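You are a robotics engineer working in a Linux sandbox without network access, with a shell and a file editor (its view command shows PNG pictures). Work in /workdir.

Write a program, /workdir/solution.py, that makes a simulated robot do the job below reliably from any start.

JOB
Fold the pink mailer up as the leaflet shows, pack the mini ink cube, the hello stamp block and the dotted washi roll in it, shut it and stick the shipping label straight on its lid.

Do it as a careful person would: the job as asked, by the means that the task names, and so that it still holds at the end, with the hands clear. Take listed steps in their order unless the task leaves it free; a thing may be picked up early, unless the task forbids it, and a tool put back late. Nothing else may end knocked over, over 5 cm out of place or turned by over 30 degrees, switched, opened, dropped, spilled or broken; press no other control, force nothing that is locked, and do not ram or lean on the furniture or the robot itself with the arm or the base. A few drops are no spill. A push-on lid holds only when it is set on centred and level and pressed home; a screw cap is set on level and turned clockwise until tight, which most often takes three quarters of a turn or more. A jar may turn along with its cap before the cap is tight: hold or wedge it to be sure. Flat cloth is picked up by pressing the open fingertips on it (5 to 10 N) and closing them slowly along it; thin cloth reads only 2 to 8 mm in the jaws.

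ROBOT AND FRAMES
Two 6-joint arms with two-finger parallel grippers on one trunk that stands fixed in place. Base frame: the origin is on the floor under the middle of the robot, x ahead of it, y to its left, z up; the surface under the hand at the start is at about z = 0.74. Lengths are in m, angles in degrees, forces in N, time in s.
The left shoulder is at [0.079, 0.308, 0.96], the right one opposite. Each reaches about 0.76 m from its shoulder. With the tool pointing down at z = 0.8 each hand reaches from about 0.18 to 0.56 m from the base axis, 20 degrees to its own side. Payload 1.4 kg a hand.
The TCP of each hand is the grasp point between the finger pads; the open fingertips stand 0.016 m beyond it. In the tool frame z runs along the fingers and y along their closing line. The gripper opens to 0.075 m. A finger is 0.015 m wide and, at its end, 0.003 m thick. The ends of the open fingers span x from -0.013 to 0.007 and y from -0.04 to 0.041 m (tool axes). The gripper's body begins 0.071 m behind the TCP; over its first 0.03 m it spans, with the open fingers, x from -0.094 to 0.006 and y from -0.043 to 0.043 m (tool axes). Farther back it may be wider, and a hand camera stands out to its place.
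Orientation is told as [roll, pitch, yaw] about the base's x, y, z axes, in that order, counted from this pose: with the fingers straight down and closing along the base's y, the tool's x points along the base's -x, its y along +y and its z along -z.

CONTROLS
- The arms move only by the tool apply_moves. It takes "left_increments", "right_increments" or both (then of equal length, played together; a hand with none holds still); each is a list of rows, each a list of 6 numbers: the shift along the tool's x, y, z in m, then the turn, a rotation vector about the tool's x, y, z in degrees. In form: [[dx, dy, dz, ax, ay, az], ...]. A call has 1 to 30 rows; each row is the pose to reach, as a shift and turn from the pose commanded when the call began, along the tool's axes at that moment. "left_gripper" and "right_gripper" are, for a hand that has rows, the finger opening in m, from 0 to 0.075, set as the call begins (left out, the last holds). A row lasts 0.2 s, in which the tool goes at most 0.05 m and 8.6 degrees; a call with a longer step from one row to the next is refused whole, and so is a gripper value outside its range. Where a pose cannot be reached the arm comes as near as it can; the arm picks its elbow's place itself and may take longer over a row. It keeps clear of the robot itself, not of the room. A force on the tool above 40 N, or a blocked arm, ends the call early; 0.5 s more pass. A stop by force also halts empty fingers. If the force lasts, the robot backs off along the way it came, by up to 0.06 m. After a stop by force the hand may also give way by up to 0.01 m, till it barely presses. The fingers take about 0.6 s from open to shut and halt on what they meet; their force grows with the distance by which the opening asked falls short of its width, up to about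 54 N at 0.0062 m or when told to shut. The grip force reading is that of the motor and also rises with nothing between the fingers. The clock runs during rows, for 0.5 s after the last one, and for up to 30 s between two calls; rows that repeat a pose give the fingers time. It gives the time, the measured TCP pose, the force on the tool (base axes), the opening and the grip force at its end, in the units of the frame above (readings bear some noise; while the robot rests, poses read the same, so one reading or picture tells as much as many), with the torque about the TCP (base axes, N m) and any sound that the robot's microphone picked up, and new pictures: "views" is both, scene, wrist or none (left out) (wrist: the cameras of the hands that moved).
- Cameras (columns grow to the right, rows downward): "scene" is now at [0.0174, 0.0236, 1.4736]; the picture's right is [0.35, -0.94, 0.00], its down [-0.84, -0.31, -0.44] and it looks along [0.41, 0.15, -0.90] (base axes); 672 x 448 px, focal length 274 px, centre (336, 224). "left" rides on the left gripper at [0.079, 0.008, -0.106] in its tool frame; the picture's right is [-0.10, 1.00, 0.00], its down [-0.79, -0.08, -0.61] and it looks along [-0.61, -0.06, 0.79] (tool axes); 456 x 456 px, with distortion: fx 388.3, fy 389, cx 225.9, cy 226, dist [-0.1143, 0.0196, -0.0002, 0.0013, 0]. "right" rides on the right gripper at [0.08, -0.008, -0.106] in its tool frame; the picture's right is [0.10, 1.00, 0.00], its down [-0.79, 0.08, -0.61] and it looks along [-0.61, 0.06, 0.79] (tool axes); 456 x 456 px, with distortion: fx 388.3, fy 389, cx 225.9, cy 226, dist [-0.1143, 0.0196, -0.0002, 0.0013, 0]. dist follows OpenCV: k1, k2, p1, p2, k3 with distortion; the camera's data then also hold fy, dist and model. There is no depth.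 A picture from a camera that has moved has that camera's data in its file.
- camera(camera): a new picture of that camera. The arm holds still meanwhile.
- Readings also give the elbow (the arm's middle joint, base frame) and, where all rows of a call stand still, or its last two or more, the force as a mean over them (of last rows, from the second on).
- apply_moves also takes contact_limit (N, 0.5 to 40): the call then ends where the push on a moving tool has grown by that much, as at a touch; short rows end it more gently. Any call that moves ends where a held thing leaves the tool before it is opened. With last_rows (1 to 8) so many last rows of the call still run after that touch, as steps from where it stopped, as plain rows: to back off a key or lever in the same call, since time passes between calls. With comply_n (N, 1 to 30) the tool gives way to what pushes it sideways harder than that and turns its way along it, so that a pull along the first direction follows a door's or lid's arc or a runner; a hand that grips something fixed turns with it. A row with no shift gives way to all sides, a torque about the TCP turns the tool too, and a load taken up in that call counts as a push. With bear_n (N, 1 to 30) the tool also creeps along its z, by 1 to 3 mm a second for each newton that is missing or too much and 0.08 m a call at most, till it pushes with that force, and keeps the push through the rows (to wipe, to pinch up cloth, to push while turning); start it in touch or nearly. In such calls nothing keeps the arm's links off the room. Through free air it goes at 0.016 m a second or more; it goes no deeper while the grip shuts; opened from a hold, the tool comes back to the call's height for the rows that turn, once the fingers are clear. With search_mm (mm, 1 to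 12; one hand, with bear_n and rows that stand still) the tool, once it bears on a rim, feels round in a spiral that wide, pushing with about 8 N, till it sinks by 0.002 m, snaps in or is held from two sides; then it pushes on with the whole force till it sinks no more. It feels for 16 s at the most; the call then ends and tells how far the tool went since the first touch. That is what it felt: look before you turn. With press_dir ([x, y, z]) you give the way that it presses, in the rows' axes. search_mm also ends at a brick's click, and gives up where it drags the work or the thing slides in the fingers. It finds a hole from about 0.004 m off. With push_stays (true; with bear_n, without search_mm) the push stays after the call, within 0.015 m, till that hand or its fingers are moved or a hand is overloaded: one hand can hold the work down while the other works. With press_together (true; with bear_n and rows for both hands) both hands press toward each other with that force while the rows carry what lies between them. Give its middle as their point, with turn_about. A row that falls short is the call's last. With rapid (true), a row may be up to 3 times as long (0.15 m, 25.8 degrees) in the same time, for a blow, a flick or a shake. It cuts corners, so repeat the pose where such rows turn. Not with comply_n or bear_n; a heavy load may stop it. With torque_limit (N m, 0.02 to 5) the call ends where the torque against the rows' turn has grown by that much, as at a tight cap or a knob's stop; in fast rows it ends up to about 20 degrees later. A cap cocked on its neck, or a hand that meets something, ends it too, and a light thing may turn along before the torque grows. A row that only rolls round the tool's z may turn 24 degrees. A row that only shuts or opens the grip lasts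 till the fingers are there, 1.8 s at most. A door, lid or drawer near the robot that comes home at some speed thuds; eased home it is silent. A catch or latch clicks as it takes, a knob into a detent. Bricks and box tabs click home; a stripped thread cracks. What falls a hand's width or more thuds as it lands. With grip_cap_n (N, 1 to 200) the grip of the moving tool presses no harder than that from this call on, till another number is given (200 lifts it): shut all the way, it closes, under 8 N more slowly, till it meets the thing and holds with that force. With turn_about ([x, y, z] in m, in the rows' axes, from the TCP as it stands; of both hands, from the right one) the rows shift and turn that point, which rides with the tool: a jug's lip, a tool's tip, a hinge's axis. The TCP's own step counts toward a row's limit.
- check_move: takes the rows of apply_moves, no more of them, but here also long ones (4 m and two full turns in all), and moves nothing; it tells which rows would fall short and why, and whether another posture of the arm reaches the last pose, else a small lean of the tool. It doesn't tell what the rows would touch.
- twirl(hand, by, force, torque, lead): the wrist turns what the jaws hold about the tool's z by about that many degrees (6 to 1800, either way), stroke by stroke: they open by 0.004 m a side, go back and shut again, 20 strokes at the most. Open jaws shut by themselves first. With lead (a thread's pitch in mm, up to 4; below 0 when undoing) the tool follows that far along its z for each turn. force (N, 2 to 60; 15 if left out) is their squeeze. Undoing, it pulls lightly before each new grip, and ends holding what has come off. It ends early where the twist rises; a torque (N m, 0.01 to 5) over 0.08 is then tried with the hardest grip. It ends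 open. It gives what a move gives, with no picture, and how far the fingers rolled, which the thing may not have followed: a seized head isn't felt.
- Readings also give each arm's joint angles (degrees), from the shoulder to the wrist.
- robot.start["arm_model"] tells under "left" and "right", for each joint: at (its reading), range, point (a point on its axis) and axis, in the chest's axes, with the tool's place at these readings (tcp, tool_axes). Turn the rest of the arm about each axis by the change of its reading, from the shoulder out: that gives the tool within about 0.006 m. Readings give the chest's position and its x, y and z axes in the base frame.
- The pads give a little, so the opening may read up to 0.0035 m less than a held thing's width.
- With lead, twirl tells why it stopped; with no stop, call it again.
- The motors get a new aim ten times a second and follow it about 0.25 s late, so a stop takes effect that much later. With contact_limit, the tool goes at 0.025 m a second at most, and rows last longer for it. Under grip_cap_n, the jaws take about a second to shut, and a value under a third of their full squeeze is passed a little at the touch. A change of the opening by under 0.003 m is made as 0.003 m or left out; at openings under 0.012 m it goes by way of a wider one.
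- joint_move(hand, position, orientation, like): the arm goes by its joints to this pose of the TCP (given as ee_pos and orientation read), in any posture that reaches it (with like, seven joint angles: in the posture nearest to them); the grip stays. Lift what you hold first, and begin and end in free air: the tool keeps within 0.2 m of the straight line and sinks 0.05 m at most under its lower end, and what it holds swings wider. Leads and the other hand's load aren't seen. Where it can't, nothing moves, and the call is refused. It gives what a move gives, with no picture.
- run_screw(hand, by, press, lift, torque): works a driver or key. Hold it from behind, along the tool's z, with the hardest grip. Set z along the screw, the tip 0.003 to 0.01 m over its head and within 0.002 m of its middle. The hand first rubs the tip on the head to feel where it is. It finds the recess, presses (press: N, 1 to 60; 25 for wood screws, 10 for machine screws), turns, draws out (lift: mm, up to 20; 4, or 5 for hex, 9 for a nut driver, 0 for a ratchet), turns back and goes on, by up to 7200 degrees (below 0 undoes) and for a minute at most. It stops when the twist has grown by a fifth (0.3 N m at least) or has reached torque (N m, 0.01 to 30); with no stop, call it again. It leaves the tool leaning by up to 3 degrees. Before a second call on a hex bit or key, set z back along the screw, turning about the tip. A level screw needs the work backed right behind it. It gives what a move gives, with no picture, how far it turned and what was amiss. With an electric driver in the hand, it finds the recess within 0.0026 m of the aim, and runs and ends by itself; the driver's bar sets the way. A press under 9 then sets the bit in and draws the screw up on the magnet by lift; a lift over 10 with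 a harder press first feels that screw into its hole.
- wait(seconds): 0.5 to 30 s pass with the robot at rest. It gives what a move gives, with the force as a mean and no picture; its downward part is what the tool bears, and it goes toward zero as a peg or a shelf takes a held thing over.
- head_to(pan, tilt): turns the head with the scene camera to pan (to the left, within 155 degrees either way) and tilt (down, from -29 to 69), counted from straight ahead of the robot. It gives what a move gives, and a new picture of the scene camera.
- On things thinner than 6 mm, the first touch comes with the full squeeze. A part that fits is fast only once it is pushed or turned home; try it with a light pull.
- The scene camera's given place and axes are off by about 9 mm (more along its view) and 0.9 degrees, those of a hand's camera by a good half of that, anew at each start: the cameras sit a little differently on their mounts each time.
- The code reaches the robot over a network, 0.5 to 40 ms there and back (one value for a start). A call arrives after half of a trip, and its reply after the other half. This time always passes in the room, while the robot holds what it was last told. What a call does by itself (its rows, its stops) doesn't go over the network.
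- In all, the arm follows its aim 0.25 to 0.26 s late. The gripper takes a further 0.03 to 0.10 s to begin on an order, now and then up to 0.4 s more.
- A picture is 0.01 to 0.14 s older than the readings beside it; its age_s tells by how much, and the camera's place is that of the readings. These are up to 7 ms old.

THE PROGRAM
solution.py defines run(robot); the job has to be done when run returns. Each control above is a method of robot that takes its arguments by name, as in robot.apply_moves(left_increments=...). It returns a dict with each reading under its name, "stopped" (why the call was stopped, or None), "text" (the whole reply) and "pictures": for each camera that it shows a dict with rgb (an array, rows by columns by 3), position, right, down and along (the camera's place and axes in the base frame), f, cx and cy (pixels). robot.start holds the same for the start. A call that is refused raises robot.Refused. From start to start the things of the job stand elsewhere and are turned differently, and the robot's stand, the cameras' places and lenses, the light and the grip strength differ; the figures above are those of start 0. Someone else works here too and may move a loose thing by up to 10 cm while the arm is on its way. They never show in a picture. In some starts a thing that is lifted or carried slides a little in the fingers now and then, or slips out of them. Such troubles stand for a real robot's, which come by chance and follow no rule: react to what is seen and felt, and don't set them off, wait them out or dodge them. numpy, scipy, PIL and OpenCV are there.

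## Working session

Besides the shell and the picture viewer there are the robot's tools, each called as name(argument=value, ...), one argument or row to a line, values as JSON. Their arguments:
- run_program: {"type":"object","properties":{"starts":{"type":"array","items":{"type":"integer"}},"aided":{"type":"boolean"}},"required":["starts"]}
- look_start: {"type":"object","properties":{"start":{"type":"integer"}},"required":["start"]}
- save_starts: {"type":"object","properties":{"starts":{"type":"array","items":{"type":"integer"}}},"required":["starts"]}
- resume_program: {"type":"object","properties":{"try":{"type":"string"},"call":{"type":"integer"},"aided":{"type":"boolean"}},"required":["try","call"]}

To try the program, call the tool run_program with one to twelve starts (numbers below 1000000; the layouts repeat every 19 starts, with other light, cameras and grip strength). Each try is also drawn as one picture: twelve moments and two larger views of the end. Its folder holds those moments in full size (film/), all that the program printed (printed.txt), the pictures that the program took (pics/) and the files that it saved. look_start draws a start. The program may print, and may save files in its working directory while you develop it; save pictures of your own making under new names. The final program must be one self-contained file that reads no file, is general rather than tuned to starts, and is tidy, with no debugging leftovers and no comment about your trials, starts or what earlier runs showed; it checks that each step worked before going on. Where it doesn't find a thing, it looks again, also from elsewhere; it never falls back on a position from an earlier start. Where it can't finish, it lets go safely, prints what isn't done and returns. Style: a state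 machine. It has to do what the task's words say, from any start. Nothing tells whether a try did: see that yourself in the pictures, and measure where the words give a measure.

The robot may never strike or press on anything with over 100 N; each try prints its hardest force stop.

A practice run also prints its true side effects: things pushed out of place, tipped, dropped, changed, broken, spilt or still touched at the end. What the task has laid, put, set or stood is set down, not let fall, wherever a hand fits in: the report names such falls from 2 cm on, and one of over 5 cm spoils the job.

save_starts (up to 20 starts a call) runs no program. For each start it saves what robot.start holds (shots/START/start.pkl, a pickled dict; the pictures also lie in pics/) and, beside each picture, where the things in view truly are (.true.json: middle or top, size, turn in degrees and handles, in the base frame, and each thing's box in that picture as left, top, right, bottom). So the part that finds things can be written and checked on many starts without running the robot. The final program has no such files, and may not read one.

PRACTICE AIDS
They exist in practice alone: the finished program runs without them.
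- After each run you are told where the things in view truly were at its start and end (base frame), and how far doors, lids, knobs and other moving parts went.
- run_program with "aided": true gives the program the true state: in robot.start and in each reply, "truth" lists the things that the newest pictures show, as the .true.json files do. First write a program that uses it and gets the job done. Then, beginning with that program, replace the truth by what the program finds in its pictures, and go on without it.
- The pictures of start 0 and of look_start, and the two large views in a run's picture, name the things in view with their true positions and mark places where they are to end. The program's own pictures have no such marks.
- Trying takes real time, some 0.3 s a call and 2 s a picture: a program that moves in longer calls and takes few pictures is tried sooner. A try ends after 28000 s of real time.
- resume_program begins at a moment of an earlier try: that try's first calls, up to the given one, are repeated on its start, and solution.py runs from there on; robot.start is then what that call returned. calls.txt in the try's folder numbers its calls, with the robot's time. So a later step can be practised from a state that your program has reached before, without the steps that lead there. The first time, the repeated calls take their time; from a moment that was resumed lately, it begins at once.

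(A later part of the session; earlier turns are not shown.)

```bash
cd /workdir && cat $(dev/last)/log.txt | grep -v ' look ' | cut -c1-220
```

```text
[95] ear90 l[15.8 84.2 18.9] e[ 0.3 -0.1 -0.5] g0.0 T349,5,2 z2 t1 back:82 lid:-2 lbe:-47 rbe:-40 rw:-9
[96] ear160 l[35.2 43.9 23.3] e[ 3.8 -5.1  3.9] g0.0 T350,5,2 z2 t1 back:82 lid:-2 lbe:-47 lw:4 ro:1 rbe:-40 rw:-9
[98] off l[ 20.  102.1  16.2] e[-2.5  0.3 -3.2] g0.0 T350,6,2 z2 t2 back:82 lid:-2 lbe:-47 rbe:-37 rw:-8
== checkpoint 102 back ear t=161.8
[110] ear70 l[-76.1  98.3  42.6] e[-4.1  0.5 -1.6] g0.0 T349,7,3 z2 t1 back:80 lid:-2 lfe:68 ro:2 rbe:-34 rw:-6
[111] rest l[-72.4 136.3  30. ] e[-0.4  0.8 -1.1] g0.0 T349,7,3 z4 t4 back:83 lid:-2 lfe:32 ro:2 rbe:-34 rw:-6
[112] ear150 l[-71.8  59.2  14.8] e[ 0.2  5.1 -0.8] g0.0 T349,7,4 z1 t0 back:79 lid:-2 lfe:152 ro:2 rbe:-33 rw:-5
[114] off l[-72.8  97.7  26.2] e[-0.8 -0.1 -1.2] g0.0 T349,8,4 z1 t1 back:79 lid:-2 lfe:90 ro:2 rbe:-31 rw:-4
== checkpoint 118 flat ear t=186.9
[125] pinched 15.1 l[-78.2  78.   25.2] e[ 1.1 -2.   2.8] g2.4 T349,8,4 z1 t1 back:79 lid:-2 lfe:90 ro:2 rbe:-29 rw:-3
[126] 90 l[-60.4  88.1  21.8] e[-39.5   8.1  -1.6] g2.8 T355,13,0 back:78 lid:-4 lo:1 lfe:91 ro:1 rbe:-33 rw:-3
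[127] 90+ l[-60.6  88.3  21.6] e[-39.7   8.3  -1.8] g2.8 T356,13,0 back:78 lid:-4 lo:1 lfe:91 ro:1 rbe:-33 rw:-3
[135] pinch r[-66.  -62.    6.1] e[-14.5 -11.2 -12.2] g0.0 T357,13,0 back:78 lo:1 lfe:91 ro:1 rbe:-34
[138] free l[-20.2  81.3  73.5] e[0.7 1.3 0.1] g23.8 T357,13,0 back:81 lo:1 lfe:90 lbe:-34 lw:4 ro:1
== checkpoint 142 front t=210.8
[155] curl l[-22.  177.1  57.2] e[ 0.  -1.6  0.3] g49.3 T357,13,0 lo:1 lt:64 li:15 lfe:90 lw:4 ro:1
[156] rest l[-21.5 229.6  41.1] e[0.5 1.6 0.2] g49.7 T357,13,0 back:80 lo:1 lt:29 li:2 ro:1 rbe:-34
[158] (40, 52, 11) l[-20.3 144.5  71.3] e[2.1 0.1 0.6] g49.7 T357,13,0 z2 t1 lo:35 lt:59 li:10 lfe:90 lw:4 ro:1 rfe:1
[159] (84, 72, 13) l[-20.1  77.7  66.3] e[ 2.3 -0.7 -0.6] g49.7 T357,13,0 lo:83 lt:75 li:11 lfe:90 lw:4 ro:1 rfe:1
== checkpoint 163 up t=236.5
[164] i25 g50 F0.1 l[-20.4  76.5  54.7] e[ 2.   4.  -1.7] g49.7 T357,13,0 back:81 lo:83 lt:94 li:11 lfe:90 lbe:-39 lw:4 ro:1 rfe:1
[165] i40 g46 F0.0 l[-20.9  78.   43.9] e[ 1.6  4.7 -1.5] g46.5 T357,13,0 back:81 lo:82 lt:111 li:11 lfe:90 lbe:-39 lw:4 ro:1 rfe:1
[166] i52 g36 F0.8 l[-22.6  80.4  34.1] e[-0.2  7.1 -2.9] g37.8 T357,13,0 back:81 lo:75 lt:130 li:11 lfe:90 lbe:-39 lw:4 ro:1 rfe:1
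[167] i62 g28 F1.0 l[-23.7  85.1  28. ] e[-1.2  9.6 -3.1] g28.3 T357,13,0 back:81 lo:75 lt:146 li:11 lfe:90 lbe:-39 ro:1 rfe:1
[168] i74 g21 F11.1 l[-23.8  85.3  27.2] e[-1.4  7.5 -0.9] g24.5 T357,13,0 back:81 lo:76 lt:150 li:9 lfe:90 lbe:-39 ro:1 rfe:1
[169] i84 g16 F8.7 l[-23.4  85.5  27.5] e[-0.9  4.9  0.9] g24.1 T357,13,0 back:81 lo:76 lt:150 li:9 lfe:90 lbe:-39 ro:1 rfe:1
[170] i90 g12 F8.2 l[-23.3  85.6  27.6] e[-0.8  3.8  1.5] g24.1 T357,13,0 back:81 lo:76 lt:150 li:9 lfe:90 lbe:-39 ro:1 rfe:1
[171] i90 g8 F8.5 l[-23.5  85.5  27. ] e[-1.1  5.2  1. ] g24.1 T357,13,0 back:81 lo:76 lt:150 li:9 lfe:90 lbe:-39 ro:1 rfe:1
[173] open l[-22.9  85.9  27.7] e[-0.4  5.6  1.7] g30.1 T357,13,0 back:81 lo:73 lt:148 li:7 lfe:90 lbe:-39 ro:1 rfe:1
[174] off l[-21.3  81.8  86.1] e[1.2 1.5 0. ] g30.1 T357,13,0 lo:43 lt:87 li:3 lfe:90 lw:4 ro:1 rfe:1
== checkpoint 178 side t=246.9
```

```bash
cd /workdir && R=$(dev/last); grep ' look ' $R/log.txt | head -3 | cut -c1-200; python dev/mont.py 3 0.9 $R/o00*s.jpg $R/o00*r.jpg $R/o0102s.jpg $R/o0102l.jpg $R/film/01*:100,20,556,400 $R/film/02*:100,20,556,400
```

```text
[92] look sr box [349.3   4.    2.2] T349,4,2 z1 t1 agr 0.68/347 front=2 back=81(82) lid=-3(-2) flap=-2(-1) lo=-1 lbe=-44(-44) lw=4(4) ro=1(1) rbe=-43(-43) rw=-10(-10)
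[102] look sl box [350.5   6.9   2.2] T350,7,2 z2 t2 agr 0.81/334 front=2 back=80(82) lid=-3(-2) flap=-2 lbe=-45 lw=4(4) ro=2(1) rbe=-37(-37) rw=-8(-8)
[118] look sl box [349.2   8.1   3.4] T349,8,4 z1 t1 agr 0.85/332 front=1 back=79(79) lid=-3(-2) flap=-2 lo=1(0) lfe=90(90) lbe=-45 lw=4 ro=2(2) rbe=-31(-31) rw=-4(-4)[ WARN:0@0.015] global loadsave.cpp:275 findDecoder imread_('/workdir/runs/044_start1/film/01*'): can't open/read file: check file path/integrity
Traceback (most recent call last):
  File "/workdir/dev/mont.py", line 8, in <module>
    if c: x0,y0,x1,y1=map(int,c.split(',')); im=im[y0:y1,x0:x1]
                                                ~~^^^^^^^^^^^^^
TypeError: 'NoneType' object is not subscriptable
```

View /workdir/tmp/m.png

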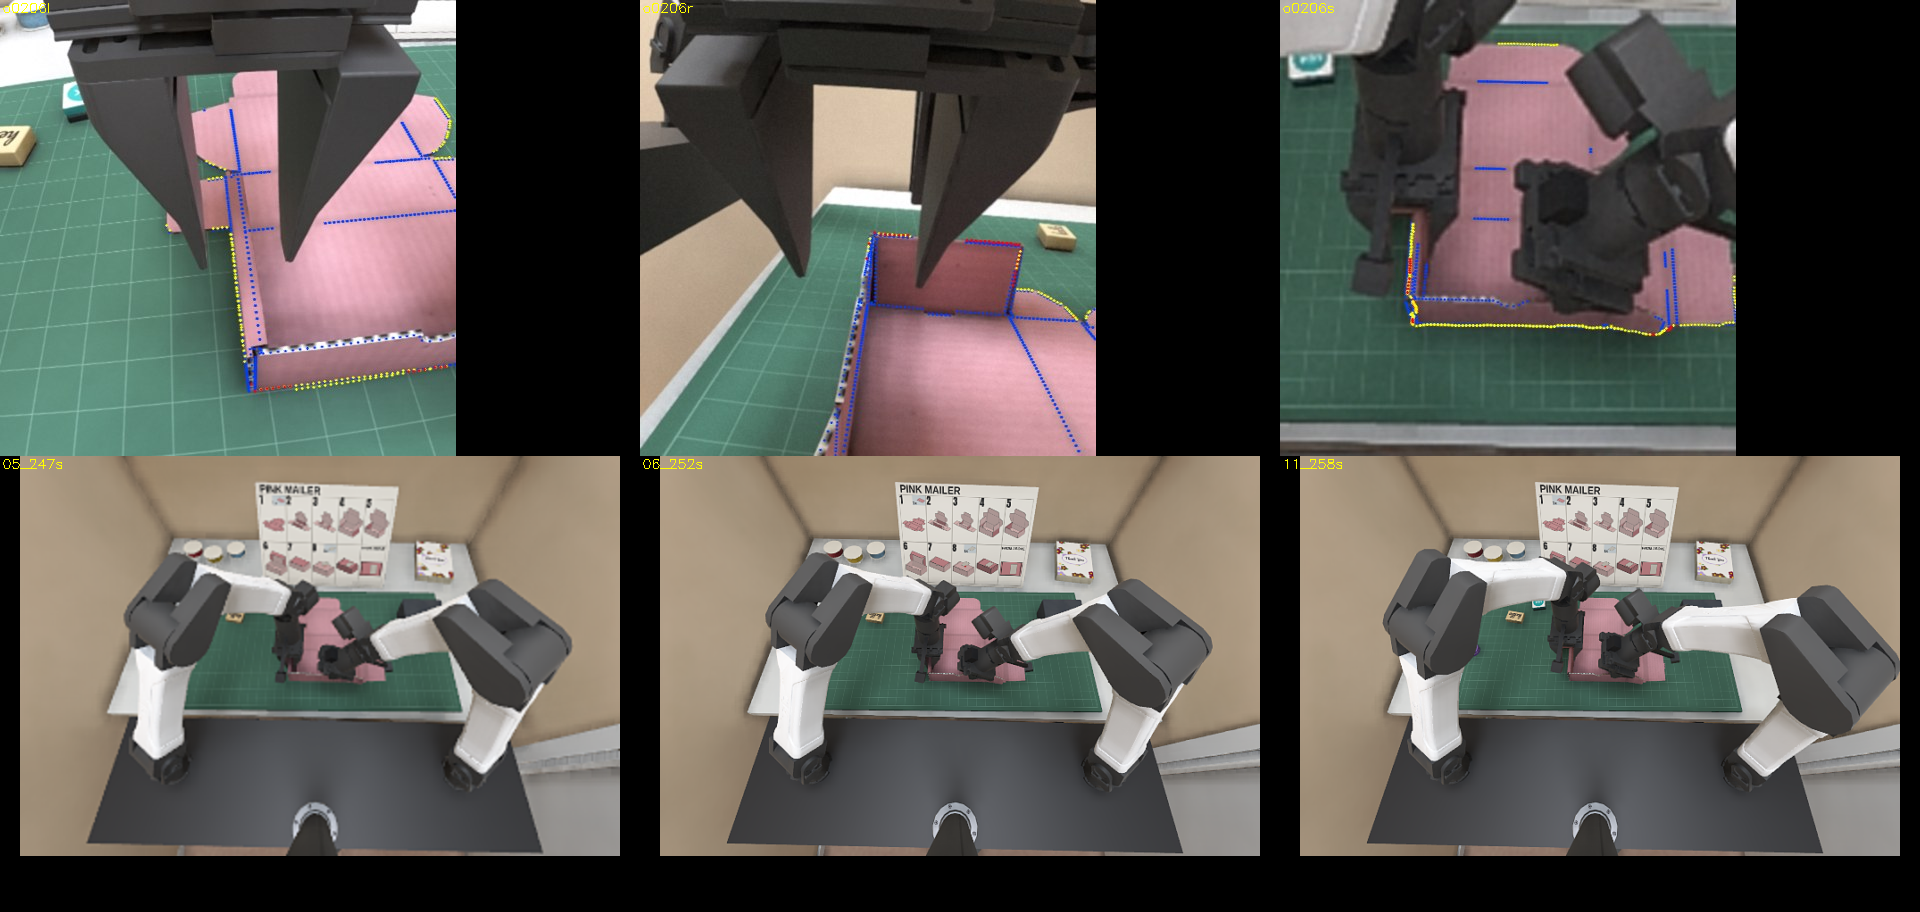

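```bash
cd /workdir && sed -i "s/^import sys,cv2,numpy as np,os/import sys,cv2,numpy as np,os,glob\nif os.path.exists('\/workdir\/tmp\/m.png'): os.remove('\/workdir\/tmp\/m.png')/; s/im=cv2.imread(f)/f=sorted(glob.glob(f))[0]; im=cv2.imread(f)/" dev/mont.py; R=$(dev/last); python dev/mont.py 3 0.9 $R/o00*s.jpg $R/o00*r.jpg $R/o0102l.jpg
```

```text
(410, 1230, 3)
```

View /workdir/tmp/m.png

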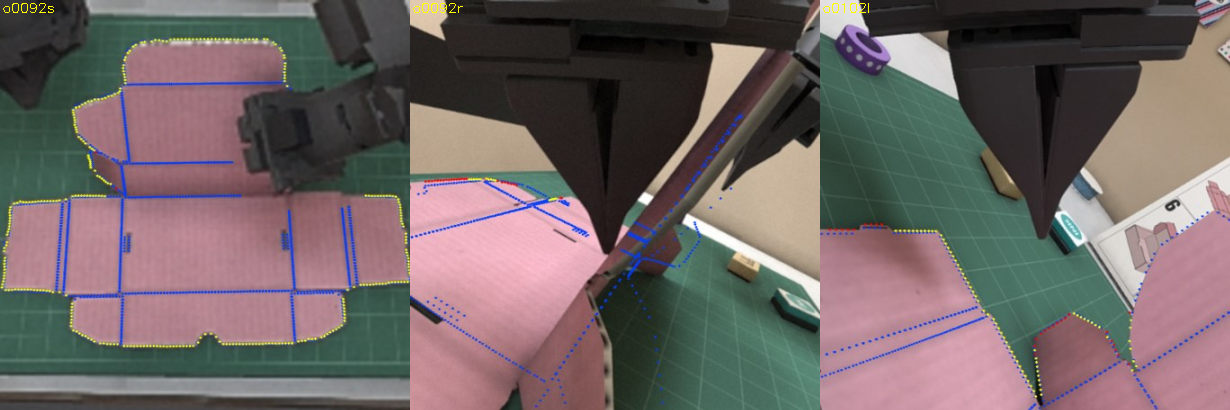

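```bash
cd /workdir && wc -l src/* dev/*.py && cat src/10_geometry.py src/20_mailer.py
```

```text
   196 src/10_geometry.py
   102 src/20_mailer.py
   126 src/30_vision.py
   200 src/40_tracker.py
   198 src/50_motion.py
    34 src/60_job.py
    10 dev/build.py
    18 dev/cam0.py
    20 dev/e1.py
    35 dev/e2.py
     8 dev/e3.py
    31 dev/e_back.py
    31 dev/e_ear.py
    33 dev/e_front.py
    21 dev/geo.py
    91 dev/harness.py
    25 dev/kin.py
   947 dev/lib.py
    34 dev/lib0.py
    15 dev/mont.py
    66 dev/opt.py
    54 dev/plan.py
    80 dev/strokes.py
    17 dev/tab.py
  2392 total
import re

import cv2
import numpy as np
from scipy.ndimage import map_coordinates
from scipy.spatial.transform import Rotation

# Lengths are in mm and angles in degrees. The world frame is the base frame with z = 0 on the mat.
MAT_HEIGHT = 749.0
HANDS = ("left", "right")
SIDE = {"left": 1, "right": -1}
OTHER = {"left": "right", "right": "left"}
EX, EY, EZ = np.eye(3)
DOWN = np.diag([-1.0, 1.0, -1.0])
TIP_BEYOND_TCP = 16.0
OPEN = 75.0


class Trouble(Exception):
    """A step did not work."""


def vec(*values):
    return np.array(values, float)


def norm(v):
    return np.linalg.norm(v, axis=-1)


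def unit(v):
    v = np.asarray(v, float)
    return v / np.maximum(norm(v), 1e-9)[..., None]


def cross(a, b):
    return vec(a[1] * b[2] - a[2] * b[1], a[2] * b[0] - a[0] * b[2], a[0] * b[1] - a[1] * b[0])


def sin(angle):
    return np.sin(np.radians(angle))


def cos(angle):
    return np.cos(np.radians(angle))


def atan2(y, x):
    return np.degrees(np.arctan2(y, x))


def wrap(angle, period=360.0):
    return (angle + period / 2) % period - period / 2


def turn(rotvec):
    """Rotation matrix of a rotation vector."""
    return cv2.Rodrigues(np.radians(np.asarray(rotvec, float)))[0]


def rotvec_of(rotation):
    return Rotation.from_matrix(rotation).as_rotvec(degrees=True)


def frame(origin=(0, 0, 0), rotation=np.eye(3)):
    pose = np.eye(4)
    pose[:3, :3], pose[:3, 3] = rotation, origin
    return pose


def inverse(pose):
    return frame(-pose[:3, :3].T @ pose[:3, 3], pose[:3, :3].T)


def about(point, rotvec):
    """The motion that turns about an axis through a point."""
    rotation = turn(rotvec)
    return frame(point - rotation @ point, rotation)


def place(pose, points):
    return np.asarray(points, float) @ pose[:3, :3].T + pose[:3, 3]


def shifted(pose, shift):
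    return frame(shift) @ pose


def blend(a, b, share):
    rotation = a[:3, :3] @ turn(share * rotvec_of(a[:3, :3].T @ b[:3, :3]))
    return frame(a[:3, 3] + share * (b[:3, 3] - a[:3, 3]), rotation)


def apart(a, b):
    """Distance and angle between two poses."""
    cosine = (np.sum(a[:3, :3] * b[:3, :3]) - 1) / 2
    return norm(a[:3, 3] - b[:3, 3]), np.degrees(np.arccos(np.clip(cosine, -1, 1)))


def to_world(position):
    return 1000 * np.asarray(position, float) - MAT_HEIGHT * EZ


# ---------------------------------------------------------------------------------------------
# Kinematics. A hand's pose has the tool's axes and its origin midway between the fingers' ends.

SHOULDER = {hand: vec(60, 300 * SIDE[hand], 960 - MAT_HEIGHT) for hand in HANDS}
JOINT_RANGE = np.array([[-148, 173], [-88, 118], [2, 175], [-88, 88], [2, 178], [-118, 118]], float)
LINKS = vec(20, 264, np.hypot(245, 60), 74, 0)
FOREARM_BEND = atan2(60, 245)
WRIST_TO_TIP = vec(44, 0, 166.3 + TIP_BEYOND_TCP)
LINK_MASS = (1.47, 0.98, 0.47, 0.4, 0.8)
JOINT_FLEX = vec(0.04, 0.04, 0.05, 0.4, 0.4, 0.4)  # degrees per N m
JOINT_PLAY = vec(0.16, 0, 0, 0.08, 0.09, 0)


class Chain:
    """An arm at given joint angles: the joints' points and axes and the hand's pose."""

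    def __init__(self, hand, q, links=LINKS, mount=np.eye(4)):
        sense = -SIDE[hand]
        out = vec(cos(q[0]), sense * sin(q[0]), 0)
        across = vec(-out[1], out[0], 0)
        pitch = q[1] + q[2] + q[3]
        slopes = vec(90, q[1], q[1] + q[2] - FOREARM_BEND, pitch, pitch + 90)
        ways = np.outer(sin(slopes), out) + np.outer(cos(slopes), EZ)
        steps = ways[:4] * links[:4, None]
        steps[0] += links[4] * across
        points = SHOULDER[hand] + np.cumsum([np.zeros(3), *steps, np.zeros(3)], axis=0)
        z = ways[3] * sin(q[4]) + sense * across * cos(q[4])
        x = ways[4] * cos(q[5]) + sense * cross(z, ways[4]) * sin(q[5])
        rotation = np.array([x, cross(z, x), z]).T
        self.points = place(mount, points)
        self.axes = np.array([sense * EZ, across, across, across, sense * ways[4], sense * z]) @ mount[:3, :3].T
        self.ways = np.array([*ways[:4], across]) @ mount[:3, :3].T
        self.pose = mount @ frame(points[5] + rotation @ WRIST_TO_TIP, rotation)

    def levers(self, point):
        """Motion of a point of the hand in mm per radian of each joint."""
        return np.cross(self.axes, point - self.points)

    def gravity(self):
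        """Torque of the arm's weight on each joint in N m."""
        p, z = self.points, self.pose[:3, 2]
        centres = np.array([(p[1] + p[2]) / 2, (p[2] + p[3]) / 2, 0.2 * p[3] + 0.8 * p[4], p[4] + 5 * z, p[4] + 80 * z])
        torque = np.zeros(6)
        for joint in range(1, 6):
            moment = np.dot(LINK_MASS[joint - 1:], centres[joint - 1:] - p[joint])
            torque[joint] = cross(moment, -0.00981 * EZ) @ self.axes[joint]
        return torque


def solve_arm(hand, pose):
    """Joint angles of the nominal arm for a pose, and how far they stay inside its limits."""
    sense = -SIDE[hand]
    x, z = pose[:3, 0], pose[:3, 2]
    wrist = pose[:3, 3] - pose[:3, :3] @ WRIST_TO_TIP - SHOULDER[hand]
    swing = atan2(wrist[1], wrist[0])
    out = vec(cos(swing), sin(swing), 0)
    sideways = np.degrees(np.arcsin(np.clip(z[1] * out[0] - z[0] * out[1], -1, 1)))
    pitch = atan2(z @ out, z[2]) % 360
    reach, rise = wrist @ out - LINKS[0] - LINKS[3] * sin(pitch), wrist[2] - LINKS[3] * cos(pitch)
    upper, fore, span = LINKS[1], LINKS[2], np.hypot(reach, rise)
    bend = np.degrees(np.arccos(np.clip((span ** 2 - upper ** 2 - fore ** 2) / (2 * upper * fore), -1, 1)))
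    lift = atan2(reach, rise) - atan2(fore * sin(bend), upper + fore * cos(bend))
    unrolled = out * cos(pitch) - EZ * sin(pitch)
    roll = atan2(cross(unrolled, x) @ z, unrolled @ x)
    elbow = bend + FOREARM_BEND
    q = vec(sense * swing, lift, elbow, pitch - lift - elbow, 90 - sense * sideways, sense * roll)
    return q, min((q - JOINT_RANGE[:, 0]).min(), (JOINT_RANGE[:, 1] - q).min(), upper + fore - span)


def read_pose(reply, hand):
    rotation = Rotation.from_euler("xyz", reply[hand + "_orientation"], degrees=True).as_matrix() @ DOWN
    return frame(to_world(reply[hand + "_ee_pos"]) + TIP_BEYOND_TCP * rotation[:, 2], rotation)


def read_joints(reply, hand):
    """Joint angles, refined by the position reading, which has finer steps than they have."""
    q = (np.delete(reply[hand + "_joint angles"], 2) * 3 + solve_arm(hand, read_pose(reply, hand))[0]) / 4
    chain = Chain(hand, q)
    tcp = place(chain.pose, -TIP_BEYOND_TCP * EZ)
    levers = np.radians(chain.levers(tcp))
    miss = to_world(reply[hand + "_ee_pos"]) - tcp
    return q + levers @ np.linalg.solve(levers.T @ levers + np.eye(3), miss)


def true_chain(hand, q, errors, swing=0.0):
    """The real arm at read joint angles; swing is the way (-1 to 1) the first joint last went."""
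    load = Chain(hand, q).gravity()
    play = np.tanh(20 * load)
    play[0] = -swing
    mount = frame(errors[0:3]) @ about(SHOULDER[hand], errors[3:6])
    return Chain(hand, q + errors[6:12] + JOINT_FLEX * load + JOINT_PLAY * play, LINKS + errors[12:17], mount)


# ---------------------------------------------------------------------------------------------
# The mailer. Its frame lies on the mat under the middle of its floor, x towards the lid, y left.

CARD = 2.7
HALF_DEPTH, HALF_WIDTH, WALL = 51.5, 83.2, 53.1
EAR_HINGE, TOP_HINGE, INNER_HINGE, INNER_END = 80.0, 136.3, 143.2, 194.1
LID_HINGE, FLAP_HINGE, FLAP_END, WING_HINGE = 104.6, 204.2, 251.0, 71.9


class Panel:
    """A stiff part of the blank: its outline as it lies flat and the crease that it hangs on."""

    def __init__(self, parent, pivot, axis, outline, holes=()):
        self.parent = parent
        self.pivot, self.axis = vec(*pivot, CARD / 2), vec(*axis, 0)
        self.outline = np.array(outline, float)
        self.holes = [np.array(hole, float) for hole in holes]

    def covers(self, points):
        a, b = self.outline, np.roll(self.outline, -1, axis=0)
        x, y = points[:, :1], points[:, 1:2]
        meets = a[:, 0] + (y - a[:, 1]) * (b[:, 0] - a[:, 0]) / (b[:, 1] - a[:, 1] + 1e-12)
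        return (((a[:, 1] > y) != (b[:, 1] > y)) & (x < meets)).sum(axis=1) % 2 == 1

    def rim(self, step=3.0):
        """Points along the panel's edges, each with the edge's outward normal."""
        rows = []
        for index, loop in enumerate([self.outline] + self.holes):
            outward = np.sign(cv2.contourArea(loop.astype(np.float32), oriented=True)) * (-1 if index else 1)
            for a, b in zip(loop, np.roll(loop, -1, axis=0)):
                length, way = norm(b - a), unit(b - a)
                count = int((length - 2) / step)
                for k in range(count):
                    point = a + way * (1.5 + (k + 0.5) / count * (length - 3))
                    rows.append([*point, outward * way[1], -outward * way[0]])
        return np.array(rows)


def make_panels():
    def both_halves(half):
        return half + [(x, -y) for x, y in half[::-1] if y]

    d, w = HALF_DEPTH, HALF_WIDTH
    slot = np.array([(-10.5, 75.4), (10.5, 75.4), (10.5, 79.8), (-10.5, 79.8)])
    ear = np.array([(54.6, 80), (54.5, 122.5), (58.5, 127.1), (86.5, 127.1), (101, 102), (102.3, 80)])
    wing = np.array([(107.3, 71.9), (108.9, 80.1), (113.7, 89.2), (123.2, 99), (135.1, 107.6), (149.3, 115.8),
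                     (182.4, 115.8), (197.7, 71.9)])
    outer = np.array([(-52.6, w), (-53, TOP_HINGE), (53, TOP_HINGE), (52.6, w)])
    top = np.array([(-48.7, TOP_HINGE), (-48.7, INNER_HINGE), (48.7, INNER_HINGE), (48.7, TOP_HINGE)])
    inner = np.array([(-48.7, INNER_HINGE), (-45.8, INNER_END), (-9.5, INNER_END), (-8, 197.3), (8, 197.3),
                      (9.5, INNER_END), (45.8, INNER_END), (48.7, INNER_HINGE)])
    front = [(-93.3, 0), (-94.5, 5.2), (-98.8, 9.5), (-104.3, 10.8), (-104.3, 80), (-d, 80)]
    flap = [(FLAP_HINGE, 67.4), (229.6, 67.5), (237.6, 65.6), (244.7, 60.8), (249.2, 53.9), (FLAP_END, 45.8)]
    panels = {
        "floor": Panel(None, (0, 0), (0, 0), both_halves([(-d, w), (d, w)]), [slot, slot * (1, -1)]),
        "front": Panel("floor", (-d, 0), (0, 1), both_halves(front)),
        "back": Panel("floor", (d, 0), (0, -1), both_halves([(d, 80), (LID_HINGE, 80)])),
        "lid": Panel("back", (LID_HINGE, 0), (0, -1), both_halves([(LID_HINGE, 71.9), (FLAP_HINGE, 71.9)])),
        "flap": Panel("lid", (FLAP_HINGE, 0), (0, -1), both_halves(flap)),
    }
    for side, s in SIDE.items():
        panels[side + " outer"] = Panel("floor", (0, s * w), (s, 0), outer * (1, s))
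        panels[side + " top"] = Panel(side + " outer", (0, s * TOP_HINGE), (s, 0), top * (1, s))
        panels[side + " inner"] = Panel(side + " top", (0, s * INNER_HINGE), (s, 0), inner * (1, s))
        panels[side + " front ear"] = Panel("front", (0, s * EAR_HINGE), (s, 0), ear * (-1, s))
        panels[side + " back ear"] = Panel("back", (0, s * EAR_HINGE), (s, 0), ear * (1, s))
        panels[side + " wing"] = Panel("lid", (0, s * WING_HINGE), (s, 0), wing * (1, s))
    return panels


PANELS = make_panels()
CREASES = list(PANELS)[1:]
RIMS = {name: panel.rim() for name, panel in PANELS.items()}


def lineage(name):
    """The creases between the floor and a panel."""
    return [] if name == "floor" else lineage(PANELS[name].parent) + [name]


def folded(base, angles):
    """For each panel, the motion from the flat blank's frame to where the panel is."""
    poses = {"floor": base}
    for name in CREASES:
        panel = PANELS[name]
        poses[name] = poses[panel.parent] @ about(panel.pivot, panel.axis * angles.get(name, 0.0))
    return poses


def first_hit(poses, eye, points, skip=None):
    """Where the sight lines to the points first meet card, as a share of their length."""
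    nearest = np.full(len(points), np.inf)
    for name, pose in poses.items():
        if name != skip:
            back = inverse(pose)
            start, ends = place(back, eye), place(back, points)
            share = (CARD / 2 - start[2]) / (ends[:, 2] - start[2] + 1e-9)
            hit = (share > 0) & PANELS[name].covers(start[:2] + share[:, None] * (ends - start)[:, :2])
            nearest[hit] = np.minimum(nearest[hit], share[hit])
    return nearest
```

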